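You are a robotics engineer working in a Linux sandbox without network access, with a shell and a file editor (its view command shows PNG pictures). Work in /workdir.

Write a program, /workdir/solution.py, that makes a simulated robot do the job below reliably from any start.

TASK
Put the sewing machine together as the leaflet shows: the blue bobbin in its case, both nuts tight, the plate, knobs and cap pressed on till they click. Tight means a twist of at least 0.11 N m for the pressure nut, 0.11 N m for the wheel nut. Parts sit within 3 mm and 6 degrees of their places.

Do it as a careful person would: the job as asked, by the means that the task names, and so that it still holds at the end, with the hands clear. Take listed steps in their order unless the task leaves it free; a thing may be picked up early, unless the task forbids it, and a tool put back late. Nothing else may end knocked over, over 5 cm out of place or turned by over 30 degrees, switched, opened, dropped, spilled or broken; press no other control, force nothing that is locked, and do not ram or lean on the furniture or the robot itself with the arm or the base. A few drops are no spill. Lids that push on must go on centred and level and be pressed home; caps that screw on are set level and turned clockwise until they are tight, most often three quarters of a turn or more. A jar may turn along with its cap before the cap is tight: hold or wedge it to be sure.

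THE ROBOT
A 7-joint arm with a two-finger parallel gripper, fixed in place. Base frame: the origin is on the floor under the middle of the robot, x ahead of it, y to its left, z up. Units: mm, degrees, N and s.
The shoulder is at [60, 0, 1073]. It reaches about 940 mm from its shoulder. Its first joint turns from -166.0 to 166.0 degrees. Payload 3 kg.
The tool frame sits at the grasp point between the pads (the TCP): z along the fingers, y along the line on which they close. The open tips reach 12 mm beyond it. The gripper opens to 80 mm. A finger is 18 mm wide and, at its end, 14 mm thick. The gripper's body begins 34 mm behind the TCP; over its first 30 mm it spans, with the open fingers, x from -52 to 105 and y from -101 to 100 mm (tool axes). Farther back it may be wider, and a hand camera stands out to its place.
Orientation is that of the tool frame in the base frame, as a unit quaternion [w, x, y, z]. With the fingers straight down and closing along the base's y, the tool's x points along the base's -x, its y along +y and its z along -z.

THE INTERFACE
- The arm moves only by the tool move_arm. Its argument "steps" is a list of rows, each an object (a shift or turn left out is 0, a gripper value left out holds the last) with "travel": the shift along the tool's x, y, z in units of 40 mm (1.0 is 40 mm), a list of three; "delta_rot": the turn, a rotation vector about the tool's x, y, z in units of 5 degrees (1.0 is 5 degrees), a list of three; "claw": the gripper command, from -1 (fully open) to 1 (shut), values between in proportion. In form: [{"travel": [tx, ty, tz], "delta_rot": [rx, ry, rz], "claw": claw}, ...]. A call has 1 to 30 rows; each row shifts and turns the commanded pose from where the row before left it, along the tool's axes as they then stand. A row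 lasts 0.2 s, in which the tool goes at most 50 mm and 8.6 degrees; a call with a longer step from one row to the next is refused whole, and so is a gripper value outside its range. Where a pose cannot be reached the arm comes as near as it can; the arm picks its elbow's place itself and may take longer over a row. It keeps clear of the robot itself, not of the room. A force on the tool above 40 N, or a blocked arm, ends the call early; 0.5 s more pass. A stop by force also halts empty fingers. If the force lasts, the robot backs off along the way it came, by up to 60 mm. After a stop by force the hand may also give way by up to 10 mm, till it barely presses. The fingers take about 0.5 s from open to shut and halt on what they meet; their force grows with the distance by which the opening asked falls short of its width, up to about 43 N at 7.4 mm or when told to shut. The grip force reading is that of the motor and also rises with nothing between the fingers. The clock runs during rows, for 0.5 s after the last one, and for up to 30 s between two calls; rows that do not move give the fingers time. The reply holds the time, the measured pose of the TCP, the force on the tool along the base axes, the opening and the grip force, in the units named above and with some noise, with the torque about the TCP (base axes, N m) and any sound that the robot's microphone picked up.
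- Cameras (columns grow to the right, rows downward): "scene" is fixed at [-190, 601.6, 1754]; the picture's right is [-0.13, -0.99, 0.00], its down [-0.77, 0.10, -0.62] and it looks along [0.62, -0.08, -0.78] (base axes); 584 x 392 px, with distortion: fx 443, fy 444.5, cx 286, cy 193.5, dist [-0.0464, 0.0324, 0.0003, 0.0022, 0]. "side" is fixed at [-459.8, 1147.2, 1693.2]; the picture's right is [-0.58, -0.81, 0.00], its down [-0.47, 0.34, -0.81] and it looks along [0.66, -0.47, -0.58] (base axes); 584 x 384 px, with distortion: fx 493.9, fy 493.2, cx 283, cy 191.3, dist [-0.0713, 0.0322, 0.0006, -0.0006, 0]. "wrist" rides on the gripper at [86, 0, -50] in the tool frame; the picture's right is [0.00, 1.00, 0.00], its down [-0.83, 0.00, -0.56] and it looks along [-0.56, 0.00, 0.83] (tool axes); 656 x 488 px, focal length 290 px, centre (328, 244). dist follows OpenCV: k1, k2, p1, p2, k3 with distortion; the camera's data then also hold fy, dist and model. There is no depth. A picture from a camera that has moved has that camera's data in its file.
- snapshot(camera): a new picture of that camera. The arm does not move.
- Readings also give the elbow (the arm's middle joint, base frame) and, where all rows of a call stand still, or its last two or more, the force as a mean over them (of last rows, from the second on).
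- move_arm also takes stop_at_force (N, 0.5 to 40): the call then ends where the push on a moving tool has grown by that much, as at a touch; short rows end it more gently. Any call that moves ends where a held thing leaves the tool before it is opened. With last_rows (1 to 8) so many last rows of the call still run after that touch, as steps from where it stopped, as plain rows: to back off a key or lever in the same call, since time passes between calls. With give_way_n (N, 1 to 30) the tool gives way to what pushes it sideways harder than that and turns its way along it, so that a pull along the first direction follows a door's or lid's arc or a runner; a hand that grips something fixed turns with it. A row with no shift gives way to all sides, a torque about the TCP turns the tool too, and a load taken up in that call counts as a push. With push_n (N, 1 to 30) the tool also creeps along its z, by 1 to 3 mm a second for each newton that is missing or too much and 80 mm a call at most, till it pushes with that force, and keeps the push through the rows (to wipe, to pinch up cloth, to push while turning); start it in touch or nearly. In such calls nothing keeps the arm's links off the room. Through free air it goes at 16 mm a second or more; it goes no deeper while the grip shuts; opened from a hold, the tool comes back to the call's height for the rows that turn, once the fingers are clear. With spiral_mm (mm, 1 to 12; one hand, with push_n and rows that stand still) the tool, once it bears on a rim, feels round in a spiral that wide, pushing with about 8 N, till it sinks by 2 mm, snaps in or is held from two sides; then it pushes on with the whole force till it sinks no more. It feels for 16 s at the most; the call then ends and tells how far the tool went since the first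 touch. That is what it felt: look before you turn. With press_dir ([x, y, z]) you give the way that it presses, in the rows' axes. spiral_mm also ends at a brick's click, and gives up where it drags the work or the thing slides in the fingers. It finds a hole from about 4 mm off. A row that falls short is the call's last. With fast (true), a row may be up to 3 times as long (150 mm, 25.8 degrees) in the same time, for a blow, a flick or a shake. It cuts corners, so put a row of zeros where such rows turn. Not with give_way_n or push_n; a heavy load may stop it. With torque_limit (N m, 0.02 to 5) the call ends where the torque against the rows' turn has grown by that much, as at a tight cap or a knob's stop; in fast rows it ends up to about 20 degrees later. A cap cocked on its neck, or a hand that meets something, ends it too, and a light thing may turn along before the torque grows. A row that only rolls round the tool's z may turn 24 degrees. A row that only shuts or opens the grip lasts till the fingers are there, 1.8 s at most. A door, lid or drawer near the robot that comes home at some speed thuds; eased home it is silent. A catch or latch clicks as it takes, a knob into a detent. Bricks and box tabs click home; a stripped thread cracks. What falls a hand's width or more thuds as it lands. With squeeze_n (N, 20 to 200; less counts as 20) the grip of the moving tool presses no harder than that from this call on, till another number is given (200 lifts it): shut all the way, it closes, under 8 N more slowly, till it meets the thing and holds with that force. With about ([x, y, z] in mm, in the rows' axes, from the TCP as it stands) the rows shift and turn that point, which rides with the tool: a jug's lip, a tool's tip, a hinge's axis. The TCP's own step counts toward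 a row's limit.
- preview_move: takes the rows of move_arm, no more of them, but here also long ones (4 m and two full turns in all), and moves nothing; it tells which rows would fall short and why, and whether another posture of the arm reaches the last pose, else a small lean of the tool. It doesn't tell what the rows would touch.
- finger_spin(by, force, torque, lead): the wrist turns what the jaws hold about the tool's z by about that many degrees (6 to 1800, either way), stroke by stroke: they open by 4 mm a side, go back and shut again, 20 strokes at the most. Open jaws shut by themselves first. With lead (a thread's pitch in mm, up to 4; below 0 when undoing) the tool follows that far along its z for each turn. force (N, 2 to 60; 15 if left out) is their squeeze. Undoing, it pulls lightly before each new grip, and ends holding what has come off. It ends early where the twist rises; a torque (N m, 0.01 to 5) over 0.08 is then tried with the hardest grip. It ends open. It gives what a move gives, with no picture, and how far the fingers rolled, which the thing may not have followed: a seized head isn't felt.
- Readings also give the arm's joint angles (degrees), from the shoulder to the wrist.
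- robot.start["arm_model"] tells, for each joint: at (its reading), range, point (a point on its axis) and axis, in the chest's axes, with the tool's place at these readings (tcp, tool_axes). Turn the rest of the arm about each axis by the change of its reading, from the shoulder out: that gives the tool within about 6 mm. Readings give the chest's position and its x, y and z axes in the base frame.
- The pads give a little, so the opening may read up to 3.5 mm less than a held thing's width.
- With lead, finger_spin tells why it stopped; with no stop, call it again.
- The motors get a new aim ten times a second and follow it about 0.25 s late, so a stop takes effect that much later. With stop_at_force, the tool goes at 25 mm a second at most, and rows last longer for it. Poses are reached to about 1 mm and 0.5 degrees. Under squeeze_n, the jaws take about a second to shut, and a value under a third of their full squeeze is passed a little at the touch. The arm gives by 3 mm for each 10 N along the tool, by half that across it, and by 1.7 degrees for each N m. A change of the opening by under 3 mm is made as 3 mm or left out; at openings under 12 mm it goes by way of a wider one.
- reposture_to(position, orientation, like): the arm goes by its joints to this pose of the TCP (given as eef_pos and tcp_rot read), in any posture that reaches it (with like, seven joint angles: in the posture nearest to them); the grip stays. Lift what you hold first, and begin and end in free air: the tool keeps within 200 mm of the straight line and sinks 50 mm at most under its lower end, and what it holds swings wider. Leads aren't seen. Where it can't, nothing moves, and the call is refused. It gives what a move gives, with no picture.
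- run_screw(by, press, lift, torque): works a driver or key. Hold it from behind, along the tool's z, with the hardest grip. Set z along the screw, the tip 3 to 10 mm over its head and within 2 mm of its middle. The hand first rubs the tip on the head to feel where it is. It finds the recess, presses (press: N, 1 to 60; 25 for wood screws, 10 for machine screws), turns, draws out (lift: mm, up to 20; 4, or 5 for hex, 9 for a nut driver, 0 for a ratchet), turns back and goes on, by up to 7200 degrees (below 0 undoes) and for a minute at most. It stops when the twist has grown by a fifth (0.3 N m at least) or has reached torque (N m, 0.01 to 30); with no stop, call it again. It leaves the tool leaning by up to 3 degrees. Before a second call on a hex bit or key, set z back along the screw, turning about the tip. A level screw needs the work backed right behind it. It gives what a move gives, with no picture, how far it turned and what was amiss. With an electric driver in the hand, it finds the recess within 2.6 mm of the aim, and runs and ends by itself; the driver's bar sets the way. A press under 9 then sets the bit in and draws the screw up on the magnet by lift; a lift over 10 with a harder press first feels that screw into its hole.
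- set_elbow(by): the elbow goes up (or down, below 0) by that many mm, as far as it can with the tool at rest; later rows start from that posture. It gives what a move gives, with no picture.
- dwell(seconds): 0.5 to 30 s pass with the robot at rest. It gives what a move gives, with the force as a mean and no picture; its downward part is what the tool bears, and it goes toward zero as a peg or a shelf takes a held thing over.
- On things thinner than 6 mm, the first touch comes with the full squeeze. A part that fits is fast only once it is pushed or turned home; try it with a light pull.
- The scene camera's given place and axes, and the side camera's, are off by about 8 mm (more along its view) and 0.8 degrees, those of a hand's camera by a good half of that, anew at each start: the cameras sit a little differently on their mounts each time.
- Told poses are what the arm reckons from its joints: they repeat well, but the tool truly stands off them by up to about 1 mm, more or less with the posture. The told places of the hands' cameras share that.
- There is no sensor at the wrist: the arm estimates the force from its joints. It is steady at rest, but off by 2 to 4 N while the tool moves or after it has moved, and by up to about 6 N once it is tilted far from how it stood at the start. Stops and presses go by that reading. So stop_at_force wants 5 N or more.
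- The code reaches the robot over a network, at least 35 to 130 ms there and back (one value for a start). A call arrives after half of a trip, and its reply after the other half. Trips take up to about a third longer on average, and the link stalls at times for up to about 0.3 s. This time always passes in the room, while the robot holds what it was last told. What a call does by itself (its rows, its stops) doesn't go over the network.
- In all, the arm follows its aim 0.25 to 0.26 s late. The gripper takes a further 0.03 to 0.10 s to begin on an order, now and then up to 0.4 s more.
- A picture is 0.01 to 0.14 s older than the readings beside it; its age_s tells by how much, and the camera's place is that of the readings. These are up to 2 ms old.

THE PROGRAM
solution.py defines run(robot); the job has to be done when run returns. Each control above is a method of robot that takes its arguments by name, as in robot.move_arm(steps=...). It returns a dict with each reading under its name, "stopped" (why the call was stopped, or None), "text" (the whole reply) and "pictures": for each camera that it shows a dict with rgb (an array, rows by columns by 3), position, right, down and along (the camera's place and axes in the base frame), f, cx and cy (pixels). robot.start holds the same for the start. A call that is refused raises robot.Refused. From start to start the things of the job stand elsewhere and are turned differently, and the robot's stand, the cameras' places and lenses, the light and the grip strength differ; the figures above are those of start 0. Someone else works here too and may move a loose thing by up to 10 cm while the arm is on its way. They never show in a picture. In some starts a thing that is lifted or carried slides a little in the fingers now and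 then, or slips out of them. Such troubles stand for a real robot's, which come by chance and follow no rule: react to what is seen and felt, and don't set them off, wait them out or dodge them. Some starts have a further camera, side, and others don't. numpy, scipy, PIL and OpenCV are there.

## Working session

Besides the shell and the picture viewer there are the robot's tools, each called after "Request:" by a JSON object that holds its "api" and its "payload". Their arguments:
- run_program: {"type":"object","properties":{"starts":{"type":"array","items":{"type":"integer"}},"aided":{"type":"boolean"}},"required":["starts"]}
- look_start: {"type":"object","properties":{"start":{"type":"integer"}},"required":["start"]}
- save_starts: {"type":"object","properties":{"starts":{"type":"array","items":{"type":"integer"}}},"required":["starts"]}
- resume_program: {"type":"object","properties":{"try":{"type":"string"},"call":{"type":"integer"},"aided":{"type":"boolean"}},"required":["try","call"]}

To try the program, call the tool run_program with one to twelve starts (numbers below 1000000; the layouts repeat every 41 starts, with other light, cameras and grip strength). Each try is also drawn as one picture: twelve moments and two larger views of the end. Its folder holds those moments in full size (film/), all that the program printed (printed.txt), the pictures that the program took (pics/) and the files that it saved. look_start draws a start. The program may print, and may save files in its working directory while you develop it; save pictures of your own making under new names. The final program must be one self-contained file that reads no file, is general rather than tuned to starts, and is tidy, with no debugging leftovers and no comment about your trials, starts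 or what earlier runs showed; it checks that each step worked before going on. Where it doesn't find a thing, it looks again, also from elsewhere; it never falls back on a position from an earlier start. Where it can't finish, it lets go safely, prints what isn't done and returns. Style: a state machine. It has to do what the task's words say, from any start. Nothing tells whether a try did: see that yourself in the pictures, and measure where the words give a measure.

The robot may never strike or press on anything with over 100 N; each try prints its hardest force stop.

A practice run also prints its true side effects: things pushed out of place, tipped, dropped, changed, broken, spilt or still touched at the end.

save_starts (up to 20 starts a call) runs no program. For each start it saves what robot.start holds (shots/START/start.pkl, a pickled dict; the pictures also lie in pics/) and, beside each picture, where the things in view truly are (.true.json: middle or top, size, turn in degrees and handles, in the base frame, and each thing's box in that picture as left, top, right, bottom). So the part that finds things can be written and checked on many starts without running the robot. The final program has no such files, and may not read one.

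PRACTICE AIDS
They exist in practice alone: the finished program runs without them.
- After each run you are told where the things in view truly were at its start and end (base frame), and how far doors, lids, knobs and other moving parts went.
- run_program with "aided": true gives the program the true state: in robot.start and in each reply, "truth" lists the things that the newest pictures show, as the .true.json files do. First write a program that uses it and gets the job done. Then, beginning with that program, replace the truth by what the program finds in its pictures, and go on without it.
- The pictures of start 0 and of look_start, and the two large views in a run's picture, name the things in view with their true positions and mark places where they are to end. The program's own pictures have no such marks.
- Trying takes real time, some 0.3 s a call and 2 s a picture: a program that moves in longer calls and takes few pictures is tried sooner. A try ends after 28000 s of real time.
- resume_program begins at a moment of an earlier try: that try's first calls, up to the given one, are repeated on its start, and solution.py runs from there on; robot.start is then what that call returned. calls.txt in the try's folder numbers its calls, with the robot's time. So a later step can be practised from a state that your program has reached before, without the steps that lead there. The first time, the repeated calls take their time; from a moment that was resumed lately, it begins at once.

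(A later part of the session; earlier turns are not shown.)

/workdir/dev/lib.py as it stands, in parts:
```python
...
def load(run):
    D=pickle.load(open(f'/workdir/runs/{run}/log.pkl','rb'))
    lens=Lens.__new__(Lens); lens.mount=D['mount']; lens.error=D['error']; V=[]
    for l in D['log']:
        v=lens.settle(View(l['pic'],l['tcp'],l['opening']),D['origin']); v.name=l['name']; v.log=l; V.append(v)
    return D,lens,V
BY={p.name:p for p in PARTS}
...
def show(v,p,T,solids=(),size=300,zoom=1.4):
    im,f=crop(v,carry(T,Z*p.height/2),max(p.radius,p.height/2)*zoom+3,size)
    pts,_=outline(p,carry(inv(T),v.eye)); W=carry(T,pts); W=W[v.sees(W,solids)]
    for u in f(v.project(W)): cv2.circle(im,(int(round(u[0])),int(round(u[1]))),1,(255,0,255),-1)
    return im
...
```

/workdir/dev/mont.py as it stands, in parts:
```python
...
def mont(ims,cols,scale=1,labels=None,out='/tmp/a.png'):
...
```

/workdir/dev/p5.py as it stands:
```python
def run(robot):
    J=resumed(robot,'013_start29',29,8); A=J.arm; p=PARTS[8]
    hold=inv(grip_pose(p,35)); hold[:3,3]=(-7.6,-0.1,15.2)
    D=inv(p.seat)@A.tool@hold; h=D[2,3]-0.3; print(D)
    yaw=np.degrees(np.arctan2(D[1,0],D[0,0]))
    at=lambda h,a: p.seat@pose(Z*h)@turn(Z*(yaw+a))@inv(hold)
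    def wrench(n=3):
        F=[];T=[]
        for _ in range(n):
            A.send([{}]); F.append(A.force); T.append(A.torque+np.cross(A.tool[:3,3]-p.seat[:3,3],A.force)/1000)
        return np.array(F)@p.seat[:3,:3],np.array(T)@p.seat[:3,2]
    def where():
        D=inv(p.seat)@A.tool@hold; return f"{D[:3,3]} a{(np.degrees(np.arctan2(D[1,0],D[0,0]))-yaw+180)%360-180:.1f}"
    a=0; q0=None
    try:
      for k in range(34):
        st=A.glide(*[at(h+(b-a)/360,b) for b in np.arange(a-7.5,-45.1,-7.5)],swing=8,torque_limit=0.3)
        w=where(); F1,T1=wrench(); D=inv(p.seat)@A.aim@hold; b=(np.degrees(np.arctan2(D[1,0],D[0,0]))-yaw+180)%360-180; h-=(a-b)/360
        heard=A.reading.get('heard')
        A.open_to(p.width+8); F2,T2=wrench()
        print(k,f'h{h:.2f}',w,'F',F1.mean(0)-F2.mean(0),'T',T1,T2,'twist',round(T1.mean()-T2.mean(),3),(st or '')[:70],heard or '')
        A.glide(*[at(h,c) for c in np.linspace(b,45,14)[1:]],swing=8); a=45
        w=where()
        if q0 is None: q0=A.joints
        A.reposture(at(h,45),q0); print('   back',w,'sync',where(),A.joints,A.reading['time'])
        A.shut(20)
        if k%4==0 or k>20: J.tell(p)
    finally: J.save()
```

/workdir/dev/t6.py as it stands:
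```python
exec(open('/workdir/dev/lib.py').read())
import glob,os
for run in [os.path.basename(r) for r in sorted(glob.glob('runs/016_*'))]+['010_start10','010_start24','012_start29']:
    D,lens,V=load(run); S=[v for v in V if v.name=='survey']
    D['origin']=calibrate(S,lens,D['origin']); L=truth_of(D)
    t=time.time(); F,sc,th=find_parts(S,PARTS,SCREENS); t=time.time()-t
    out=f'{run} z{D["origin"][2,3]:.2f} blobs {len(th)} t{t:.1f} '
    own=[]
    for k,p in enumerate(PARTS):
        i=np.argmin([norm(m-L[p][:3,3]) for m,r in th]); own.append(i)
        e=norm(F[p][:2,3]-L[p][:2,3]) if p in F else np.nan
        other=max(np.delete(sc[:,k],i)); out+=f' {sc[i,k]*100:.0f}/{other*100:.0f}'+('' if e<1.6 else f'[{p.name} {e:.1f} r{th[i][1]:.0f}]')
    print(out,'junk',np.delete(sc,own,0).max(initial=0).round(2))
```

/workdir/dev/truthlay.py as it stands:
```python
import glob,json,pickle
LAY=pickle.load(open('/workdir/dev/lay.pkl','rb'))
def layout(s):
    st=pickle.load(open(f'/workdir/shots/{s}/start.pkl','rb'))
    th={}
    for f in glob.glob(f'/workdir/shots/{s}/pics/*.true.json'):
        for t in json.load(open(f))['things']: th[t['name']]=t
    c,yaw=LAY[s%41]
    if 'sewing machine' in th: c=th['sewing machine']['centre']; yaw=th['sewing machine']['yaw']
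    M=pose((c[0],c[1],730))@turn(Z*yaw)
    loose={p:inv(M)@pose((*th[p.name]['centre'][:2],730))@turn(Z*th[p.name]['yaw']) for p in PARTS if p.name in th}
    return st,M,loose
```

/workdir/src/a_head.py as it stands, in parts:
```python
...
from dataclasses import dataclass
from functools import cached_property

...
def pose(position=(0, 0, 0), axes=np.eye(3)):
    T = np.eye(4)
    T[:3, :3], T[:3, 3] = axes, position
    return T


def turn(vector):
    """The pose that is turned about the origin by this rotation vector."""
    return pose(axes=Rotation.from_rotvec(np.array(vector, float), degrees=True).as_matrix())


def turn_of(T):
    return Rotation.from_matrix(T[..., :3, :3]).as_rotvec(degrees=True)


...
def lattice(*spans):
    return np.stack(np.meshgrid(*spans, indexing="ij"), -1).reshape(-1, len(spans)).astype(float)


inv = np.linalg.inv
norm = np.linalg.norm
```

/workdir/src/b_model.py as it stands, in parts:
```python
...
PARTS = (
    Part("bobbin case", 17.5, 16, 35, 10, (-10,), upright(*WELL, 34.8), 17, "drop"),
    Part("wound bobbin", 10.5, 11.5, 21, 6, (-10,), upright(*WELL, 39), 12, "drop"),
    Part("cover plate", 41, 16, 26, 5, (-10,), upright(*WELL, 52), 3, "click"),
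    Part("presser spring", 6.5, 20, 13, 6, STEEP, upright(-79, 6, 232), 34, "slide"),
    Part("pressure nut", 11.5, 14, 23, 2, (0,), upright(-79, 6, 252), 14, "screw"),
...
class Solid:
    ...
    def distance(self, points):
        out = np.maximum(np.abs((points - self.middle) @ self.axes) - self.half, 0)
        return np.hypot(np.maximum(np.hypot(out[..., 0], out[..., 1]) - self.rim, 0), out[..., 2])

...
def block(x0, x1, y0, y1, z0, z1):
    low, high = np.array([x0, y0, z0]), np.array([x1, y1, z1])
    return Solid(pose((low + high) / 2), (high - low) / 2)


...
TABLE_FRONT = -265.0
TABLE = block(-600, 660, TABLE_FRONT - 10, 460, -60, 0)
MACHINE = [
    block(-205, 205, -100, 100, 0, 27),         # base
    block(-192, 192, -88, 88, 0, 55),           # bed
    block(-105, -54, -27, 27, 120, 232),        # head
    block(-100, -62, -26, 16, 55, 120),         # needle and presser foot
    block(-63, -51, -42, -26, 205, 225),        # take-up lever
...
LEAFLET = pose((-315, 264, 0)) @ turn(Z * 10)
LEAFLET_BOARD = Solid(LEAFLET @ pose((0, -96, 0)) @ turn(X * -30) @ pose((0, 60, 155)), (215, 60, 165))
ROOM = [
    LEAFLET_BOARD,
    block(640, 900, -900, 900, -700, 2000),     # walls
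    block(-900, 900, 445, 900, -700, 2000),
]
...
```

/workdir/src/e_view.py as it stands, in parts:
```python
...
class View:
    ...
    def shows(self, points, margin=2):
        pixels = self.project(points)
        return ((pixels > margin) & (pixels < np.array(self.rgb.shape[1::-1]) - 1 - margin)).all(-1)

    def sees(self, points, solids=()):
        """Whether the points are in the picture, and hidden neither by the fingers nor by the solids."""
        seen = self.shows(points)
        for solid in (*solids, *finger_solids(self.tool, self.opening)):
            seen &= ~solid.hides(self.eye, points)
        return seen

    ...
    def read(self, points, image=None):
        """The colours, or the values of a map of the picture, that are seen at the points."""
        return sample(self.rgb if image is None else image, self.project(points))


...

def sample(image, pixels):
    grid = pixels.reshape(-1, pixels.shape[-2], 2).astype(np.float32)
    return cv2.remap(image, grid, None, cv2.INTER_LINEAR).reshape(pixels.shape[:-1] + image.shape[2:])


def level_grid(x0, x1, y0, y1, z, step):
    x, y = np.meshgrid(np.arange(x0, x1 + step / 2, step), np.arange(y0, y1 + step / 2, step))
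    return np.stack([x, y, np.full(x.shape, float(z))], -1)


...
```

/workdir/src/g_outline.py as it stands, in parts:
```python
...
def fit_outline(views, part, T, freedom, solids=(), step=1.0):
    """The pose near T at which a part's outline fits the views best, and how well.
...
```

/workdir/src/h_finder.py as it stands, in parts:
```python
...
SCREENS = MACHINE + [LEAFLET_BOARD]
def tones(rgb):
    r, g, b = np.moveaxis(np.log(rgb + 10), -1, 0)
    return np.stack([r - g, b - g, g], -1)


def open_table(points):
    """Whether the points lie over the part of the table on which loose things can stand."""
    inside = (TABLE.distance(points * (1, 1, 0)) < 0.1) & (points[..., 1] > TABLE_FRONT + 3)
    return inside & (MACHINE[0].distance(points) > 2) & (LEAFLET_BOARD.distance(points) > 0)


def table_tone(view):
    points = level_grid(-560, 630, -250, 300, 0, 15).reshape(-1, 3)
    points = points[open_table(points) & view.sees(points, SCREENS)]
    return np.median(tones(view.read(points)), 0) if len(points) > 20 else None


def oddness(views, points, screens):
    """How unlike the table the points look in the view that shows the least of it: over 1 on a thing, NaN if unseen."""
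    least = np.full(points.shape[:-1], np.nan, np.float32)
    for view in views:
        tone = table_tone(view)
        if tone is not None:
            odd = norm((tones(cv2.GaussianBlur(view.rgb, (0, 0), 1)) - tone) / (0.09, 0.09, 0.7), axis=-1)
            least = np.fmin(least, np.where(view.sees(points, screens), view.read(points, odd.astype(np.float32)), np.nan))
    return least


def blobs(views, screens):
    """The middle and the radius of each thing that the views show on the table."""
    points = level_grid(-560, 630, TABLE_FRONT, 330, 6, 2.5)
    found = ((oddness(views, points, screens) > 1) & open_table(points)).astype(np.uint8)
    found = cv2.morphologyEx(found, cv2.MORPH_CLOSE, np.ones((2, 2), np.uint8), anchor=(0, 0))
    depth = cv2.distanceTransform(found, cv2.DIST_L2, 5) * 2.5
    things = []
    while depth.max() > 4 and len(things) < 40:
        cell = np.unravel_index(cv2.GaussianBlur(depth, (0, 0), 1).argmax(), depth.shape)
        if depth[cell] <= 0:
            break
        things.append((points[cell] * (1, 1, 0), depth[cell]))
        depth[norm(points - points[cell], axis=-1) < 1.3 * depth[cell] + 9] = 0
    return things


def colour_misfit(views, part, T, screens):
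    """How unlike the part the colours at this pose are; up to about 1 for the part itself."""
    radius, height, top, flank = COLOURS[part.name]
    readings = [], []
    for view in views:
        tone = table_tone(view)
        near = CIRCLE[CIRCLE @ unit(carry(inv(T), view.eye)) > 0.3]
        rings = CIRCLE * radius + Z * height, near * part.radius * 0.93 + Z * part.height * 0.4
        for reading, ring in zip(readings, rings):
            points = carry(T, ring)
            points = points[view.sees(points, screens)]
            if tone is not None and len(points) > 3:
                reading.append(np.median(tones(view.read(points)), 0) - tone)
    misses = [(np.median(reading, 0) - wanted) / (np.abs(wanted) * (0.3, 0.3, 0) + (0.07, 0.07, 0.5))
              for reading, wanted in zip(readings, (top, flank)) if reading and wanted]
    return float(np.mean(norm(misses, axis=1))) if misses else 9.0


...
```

View /tmp/a.png

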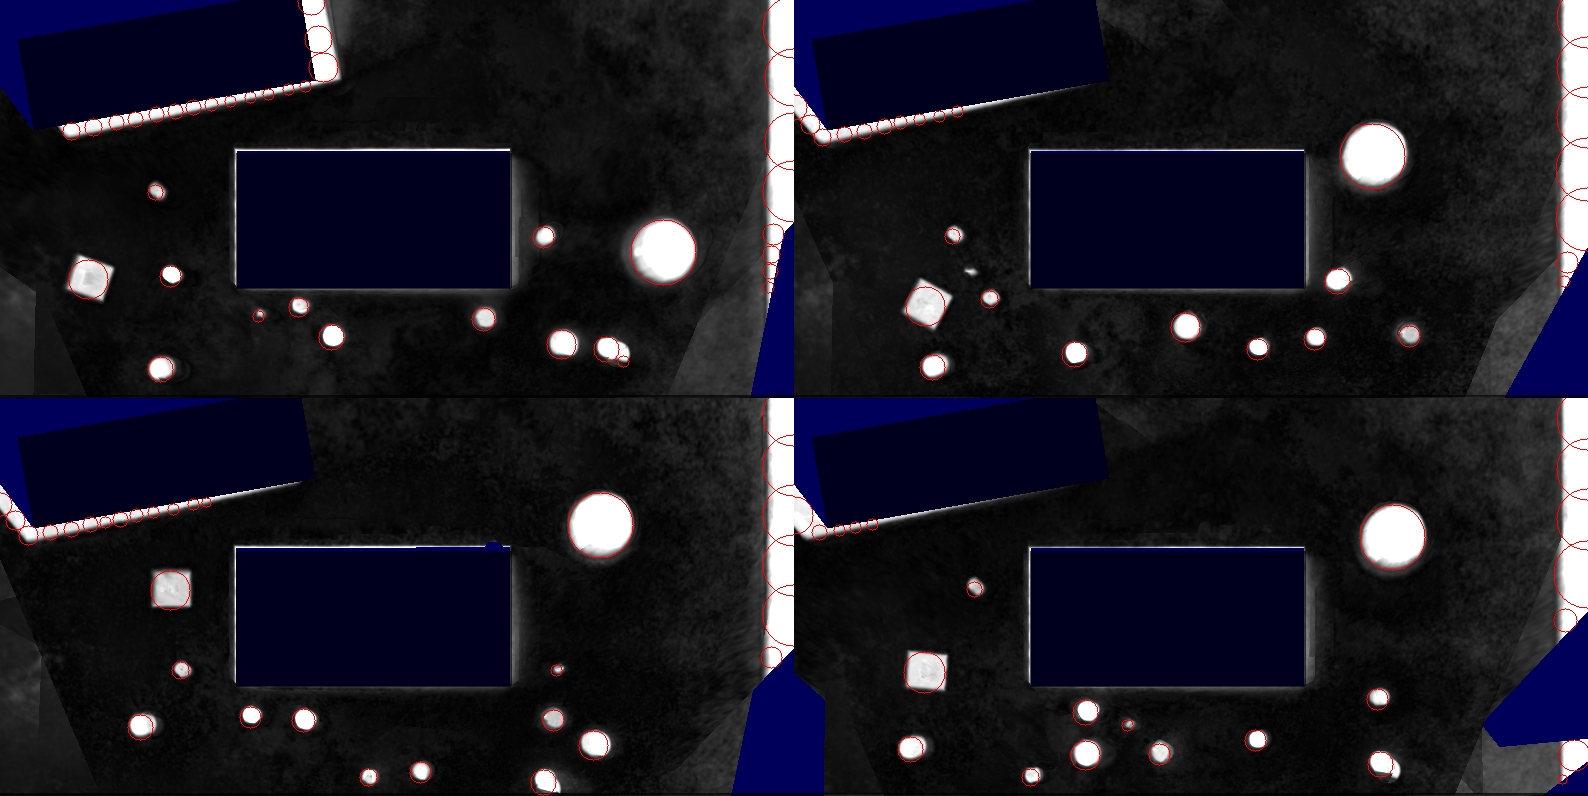

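```bash
cd /workdir && cat > /tmp/v.py <<'EOF'
exec(open('/workdir/dev/lib.py').read())
import glob,os
R=[]
for r in sorted(glob.glob('runs/016_*'))+['runs/012_start29','runs/010_start10','runs/010_start24']:
    D=pickle.load(open(r+'/log.pkl','rb'))
    for l in D['log']:
        t=[t for t in l['truth'] or [] if t['name']=='leaflet']
        if t: T=inv(LEAFLET)@inv(D['origin'])@pose(t[0]['centre'])@turn(Z*t[0]['yaw']); R.append([*T[:3,3],turn_of(T)[2],*t[0]['size']]); break
print(np.array(R))
for run in ('016_start9','016_start40','016_start27'):
  D,lens,V=load(run)
  for ax,rng in ((0,range(560,700,10)),(1,range(380,520,10))):
    out=[]
    for c in rng:
        P=lattice((c,),np.arange(-100,350,6.),np.arange(10,260,3.)) if ax==0 else lattice(np.arange(50,550,6.),(c,),np.arange(10,260,3.))
        I=np.array([np.where(v.sees(P,SCREENS),v.read(P)[:,1],np.nan) for v in V]); ok=(~np.isnan(I)).sum(0)>1
        out.append((c,round(float(np.nanstd(I[:,ok],0).mean()),1)))
    print(run,ax,out)
EOF
python3 /tmp/v.py 2>&1 | grep -v Warn
```

```text
  out.append((c,round(float(np.nanstd(I[:,ok],0).mean()),1)))
  ret = ret.dtype.type(ret / rcount)
[[ 40.26  -8.42 134.65   1.88 420.   193.   265.  ]
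 [-18.6    0.36 132.79   3.95 420.   193.   265.  ]
 [-33.5   10.4  132.55   3.07 420.   193.   265.  ]
 [ -0.33  -0.22 132.66  -0.02 420.   193.   265.  ]]
016_start9 0 [(560, 25.2), (570, 21.8), (580, 17.2), (590, 9.4), (600, 1.1), (610, 4.9), (620, 11.7), (630, 18.7), (640, 41.7), (650, nan), (660, nan), (670, nan), (680, nan), (690, nan)]
016_start9 1 [(380, 12.6), (390, 11.0), (400, 8.8), (410, 6.9), (420, 5.0), (430, 3.6), (440, 3.0), (450, 3.4), (460, 4.2), (470, 4.8), (480, 5.5), (490, 6.2), (500, 6.9), (510, 7.6)]
016_start40 0 [(560, 21.9), (570, 18.1), (580, 13.7), (590, 7.8), (600, 3.5), (610, 3.3), (620, 5.7), (630, 8.4), (640, 11.9), (650, 15.8), (660, 22.1), (670, 23.5), (680, nan), (690, nan)]
016_start40 1 [(380, 12.5), (390, 10.6), (400, 8.9), (410, 7.3), (420, 5.5), (430, 4.3), (440, 3.6), (450, 3.8), (460, 4.5), (470, 4.6), (480, 4.7), (490, 5.3), (500, 5.8), (510, 6.4)]
016_start27 0 [(560, 27.8), (570, 23.4), (580, 17.4), (590, 8.1), (600, 1.9), (610, 2.8), (620, 3.6), (630, 4.9), (640, 7.6), (650, 10.2), (660, 24.3), (670, 46.4), (680, nan), (690, nan)]
016_start27 1 [(380, 12.4), (390, 10.5), (400, 9.0), (410, 7.5), (420, 5.4), (430, 3.9), (440, 3.7), (450, 4.1), (460, 4.7), (470, 5.1), (480, 5.6), (490, 6.3), (500, 7.0), (510, 7.3)]
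```

```bash
cd /workdir && python3 - <<'EOF'
s=open('/workdir/src/a_head.py').read()
s=s.replace("import cached_property","import cached_property, lru_cache"); open('/workdir/src/a_head.py','w').write(s)
s=open('/workdir/src/b_model.py').read()
s=s.replace("block(-600, 660, TABLE_FRONT - 10, 460, -60, 0)","block(-600, 600, TABLE_FRONT - 10, 440, -60, 0)")
s=s.replace("pose((0, -96, 0)) @ turn(X * -30) @ pose((0, 60, 155)), (215, 60, 165))","pose((0, -120, 0)) @ turn(X * -30) @ pose((0, 70, 155)), (257, 70, 175))")
s=s.replace("block(640, 900,","block(595, 900,").replace("block(-900, 900, 445,","block(-900, 900, 435,")
open('/workdir/src/b_model.py','w').write(s)
s=open('/workdir/src/h_finder.py').read()
a=s.index('def open_table'); b=s.index('def colour_misfit')
s=s[:a]+'''def open_table(points):
    """Whether the points lie over the part of the table on which loose things can stand."""
    inside = (np.abs(points[..., 0]) < 570) & (np.abs(points[..., 1]) < -TABLE_FRONT - 3)
    return inside & (MACHINE[0].distance(points) > 5) & (LEAFLET_BOARD.distance(points) > 0)


@lru_cache(maxsize=16)
def against_table(view):
    """The picture's tones less those of the table in it, or None if it shows no table."""
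    points = level_grid(-570, 570, TABLE_FRONT, -TABLE_FRONT, 0, 15).reshape(-1, 3)
    points = points[open_table(points) & view.sees(points, SCREENS)]
    image = tones(cv2.GaussianBlur(view.rgb, (0, 0), 0.7))
    return image - np.median(view.read(points, image), 0) if len(points) > 20 else None


def oddness(views, points, screens):
    """How unlike the table the points look in the view where they do least: about 1 on a thing, NaN if unseen."""
    least = np.full(len(points), np.nan)
    for view in views:
        if against_table(view) is not None:
            asked = np.flatnonzero(view.shows(points) & ~(least < 0.5))
            seen = asked[view.sees(points[asked], screens)]
            odd = norm(view.read(points[seen], against_table(view)) / (0.09, 0.09, 0.7), axis=-1)
            least[seen] = np.fmin(least[seen], odd)
    return least


def blobs(views, screens):
    """The middle and the radius of each thing that the views show on the table."""
    points = level_grid(-570, 570, TABLE_FRONT, -TABLE_FRONT, 6, 2)
    table = open_table(points)
    odd = np.zeros(table.shape, np.float32)
    odd[table] = np.nan_to_num(oddness(views, points[table], screens))
    found = cv2.GaussianBlur(np.minimum(odd, 1.5), (0, 0), 1) > 0.75
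    depth = cv2.GaussianBlur(cv2.distanceTransform(found.astype(np.uint8), cv2.DIST_L2, 5), (0, 0), 0.6) * 2
    things = []
    while depth.max() > 2.2 and len(things) < 30:
        cell = np.unravel_index(depth.argmax(), depth.shape)
        things.append((points[cell] * (1, 1, 0), depth[cell]))
        depth[norm(points - points[cell], axis=-1) < 1.4 * depth[cell] + 9] = 0
    return things


'''+s[b:]
s=s.replace('''        tone = table_tone(view)
        near =''','''        near =''').replace('''            if tone is not None and len(points) > 3:
                reading.append(np.median(tones(view.read(points)), 0) - tone)''','''            if against_table(view) is not None and len(points) > 3:
                reading.append(np.median(view.read(points, against_table(view)), 0))''')
open('/workdir/src/h_finder.py','w').write(s)
s=open('/workdir/src/e_view.py').read()
a=s.index('def sample'); b=s.index('def level_grid')
s=s[:a]+'''def sample(image, pixels):
    flat = pixels.reshape(-1, 2).astype(np.float32)
    rows = np.vstack([flat, np.zeros((256 - len(flat) % 256, 2), np.float32)]).reshape(-1, 256, 2)
    values = cv2.remap(image, rows, None, cv2.INTER_LINEAR).reshape((-1,) + image.shape[2:])
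    return values[:len(flat)].reshape(pixels.shape[:-1] + image.shape[2:])


'''+s[b:]
open('/workdir/src/e_view.py','w').write(s)
EOF
python3 dev/t6.py
```

```text
016_start0 z730.08 blobs 12 t16.9  73/25 49/31 53/16 67/26 76/20 66/22 63/23 65/7 53/42 63/62 73/13 62/45 junk 0.0
016_start12 z730.19 blobs 12 t15.3  74/25 58/34 50/16 76/35[presser spring 1.6 r5] 78/17 60/23 76/23 69/6 49/40 63/34 76/13 67/29 junk 0.0
016_start17 z729.22 blobs 12 t16.3  70/31 55/36 61/14 71/42 70/20 68/26 70/28 67/8[hand wheel 1.8 r47] 55/41 63/30 75/18 62/34 junk 0.0
016_start23 z730.43 blobs 12 t16.1  68/22 57/31 48/15 52/23[presser spring 1.7 r5] 68/17 66/28 67/24 62/7 35/38 61/29 72/12 60/35 junk 0.0
016_start25 z730.25 blobs 12 t14.6  73/25 63/28 63/16 57/34[presser spring 1.7 r5] 61/17 63/19 69/23 62/6 37/38 57/33 72/14 63/38 junk 0.0
016_start27 z729.62 blobs 12 t15.8  77/25 73/34 56/18[cover plate 2.4 r27] 56/31[presser spring 2.5 r5] 74/21 64/30 75/26 70/8 51/37 63/73 76/13 65/40 junk 0.0
016_start3 z730.25 blobs 12 t17.4  69/22 60/32 52/14 53/25 73/19 65/21 50/24 62/5 36/38 67/33 72/14 64/36 junk 0.0
016_start39 z730.27 blobs 12 t14.9  72/26 63/29 48/16 61/29[presser spring 2.2 r5] 70/14 67/26 57/24 65/6 45/38 55/31[empty bobbin 1.7 r9] 70/23 60/31 junk 0.0
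016_start4 z730.39 blobs 12 t16.7  76/27 57/34 53/16 58/25 39/18 62/25 58/24 69/7 49/44 66/41 66/13 66/36 junk 0.0
016_start40 z728.94 blobs 12 t15.9  72/29 58/35 56/15 57/26 73/19 63/27[stitch knob 1.6 r19] 67/24 64/8 57/41 69/38 72/14[thread reel 1.6 r16] 61/48 junk 0.0
016_start5 z730.48 blobs 12 t16.2  69/23 64/30 53/16 50/31 71/17 64/25 65/24 64/7 39/41 53/39 66/16 59/38 junk 0.0
016_start9 z730.36 blobs 12 t15.2  75/33 59/31 57/16 63/37 73/19 64/24 73/24 69/8 62/41 61/44 73/14 63/36 junk 0.0
010_start10 z730.35 blobs 12 t17.1  71/31 66/31 49/18 59/33[presser spring 1.9 r5] 74/16 60/28 69/25 65/7 58/38 60/39 66/16 64/36 junk 0.0
010_start24 z730.22 blobs 12 t17.8  74/27 44/31 54/14[cover plate 1.6 r27] 64/39 77/19 68/23 68/25 69/7 45/46 61/50 77/13 65/36 junk 0.0
012_start29 z730.28 blobs 12 t16.8  67/27 41/34 40/17 60/34 72/17 60/26 68/21 64/7 52/41 61/55 61/14 58/33 junk 0.0
```

```bash
cd /workdir && cat > /tmp/v.py <<'EOF'
exec(open('/workdir/dev/lib.py').read())
ims=[];lab=[]
for run in ('012_start29','013_start29'):
    D,lens,V=load(run)
    for v in V:
        if v.name.startswith('left '):
            p=BY[v.name[5:]]
            if run[2]=='2' and PARTS.index(p)>6: continue
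            T,sc=fit_outline([v],p,p.seat,(1,1,5,0,0,0)); d=(inv(p.seat)@T)[:3,3]
            prof=[fit_outline([v],p,p.seat@pose(Z*h),(1,1,0,0,0,0))[1] for h in (-4,-2,0,2,4,8)]
            print(v.name,d,round(sc,2),np.array(prof)); ims.append(show(v,p,T,size=260,zoom=1.8)); lab.append(p.name)
mont(ims,6,1,lab)
EOF
python3 /tmp/v.py
```

```text
left bobbin case [ 0.64 -0.24 -0.54] 0.44 [0.25 0.41 0.43 0.37 0.3  0.22]
left wound bobbin [-1.22 -0.06  0.16] 0.57 [0.49 0.57 0.57 0.48 0.31 0.32]
left cover plate [-0.43  0.24  1.1 ] 0.63 [0.24 0.39 0.61 0.6  0.36 0.21]
left presser spring [ 1.5   1.4  -2.66] 0.59 [0.55 0.59 0.55 0.5  0.41 0.35]
left pressure nut [ 0.44  0.44 -0.22] 0.57 [0.36 0.52 0.57 0.57 0.46 0.2 ]
left stitch knob [ 0.   -0.4  -0.09] 0.56 [0.41 0.52 0.56 0.54 0.49 0.26]
left tension knob [ 0.46 -0.24  0.86] 0.52 [0.26 0.48 0.51 0.51 0.42 0.22]
left hand wheel [-0.24 -0.16 -0.7 ] 0.58 [0.44 0.56 0.57 0.52 0.42 0.37]
left wheel nut [-0.06  1.96  3.05] 0.59 [0.44 0.44 0.51 0.58 0.59 0.56]
left empty bobbin [ 2.12 -0.38  0.82] 0.22 [0.19 0.15 0.22 0.2  0.17 0.11]
left thread reel [0.5  0.6  3.94] 0.72 [0.47 0.55 0.67 0.69 0.72 0.6 ]
left reel cap [1.85 0.22 0.25] 0.44 [0.18 0.3  0.44 0.25 0.23 0.17]
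```

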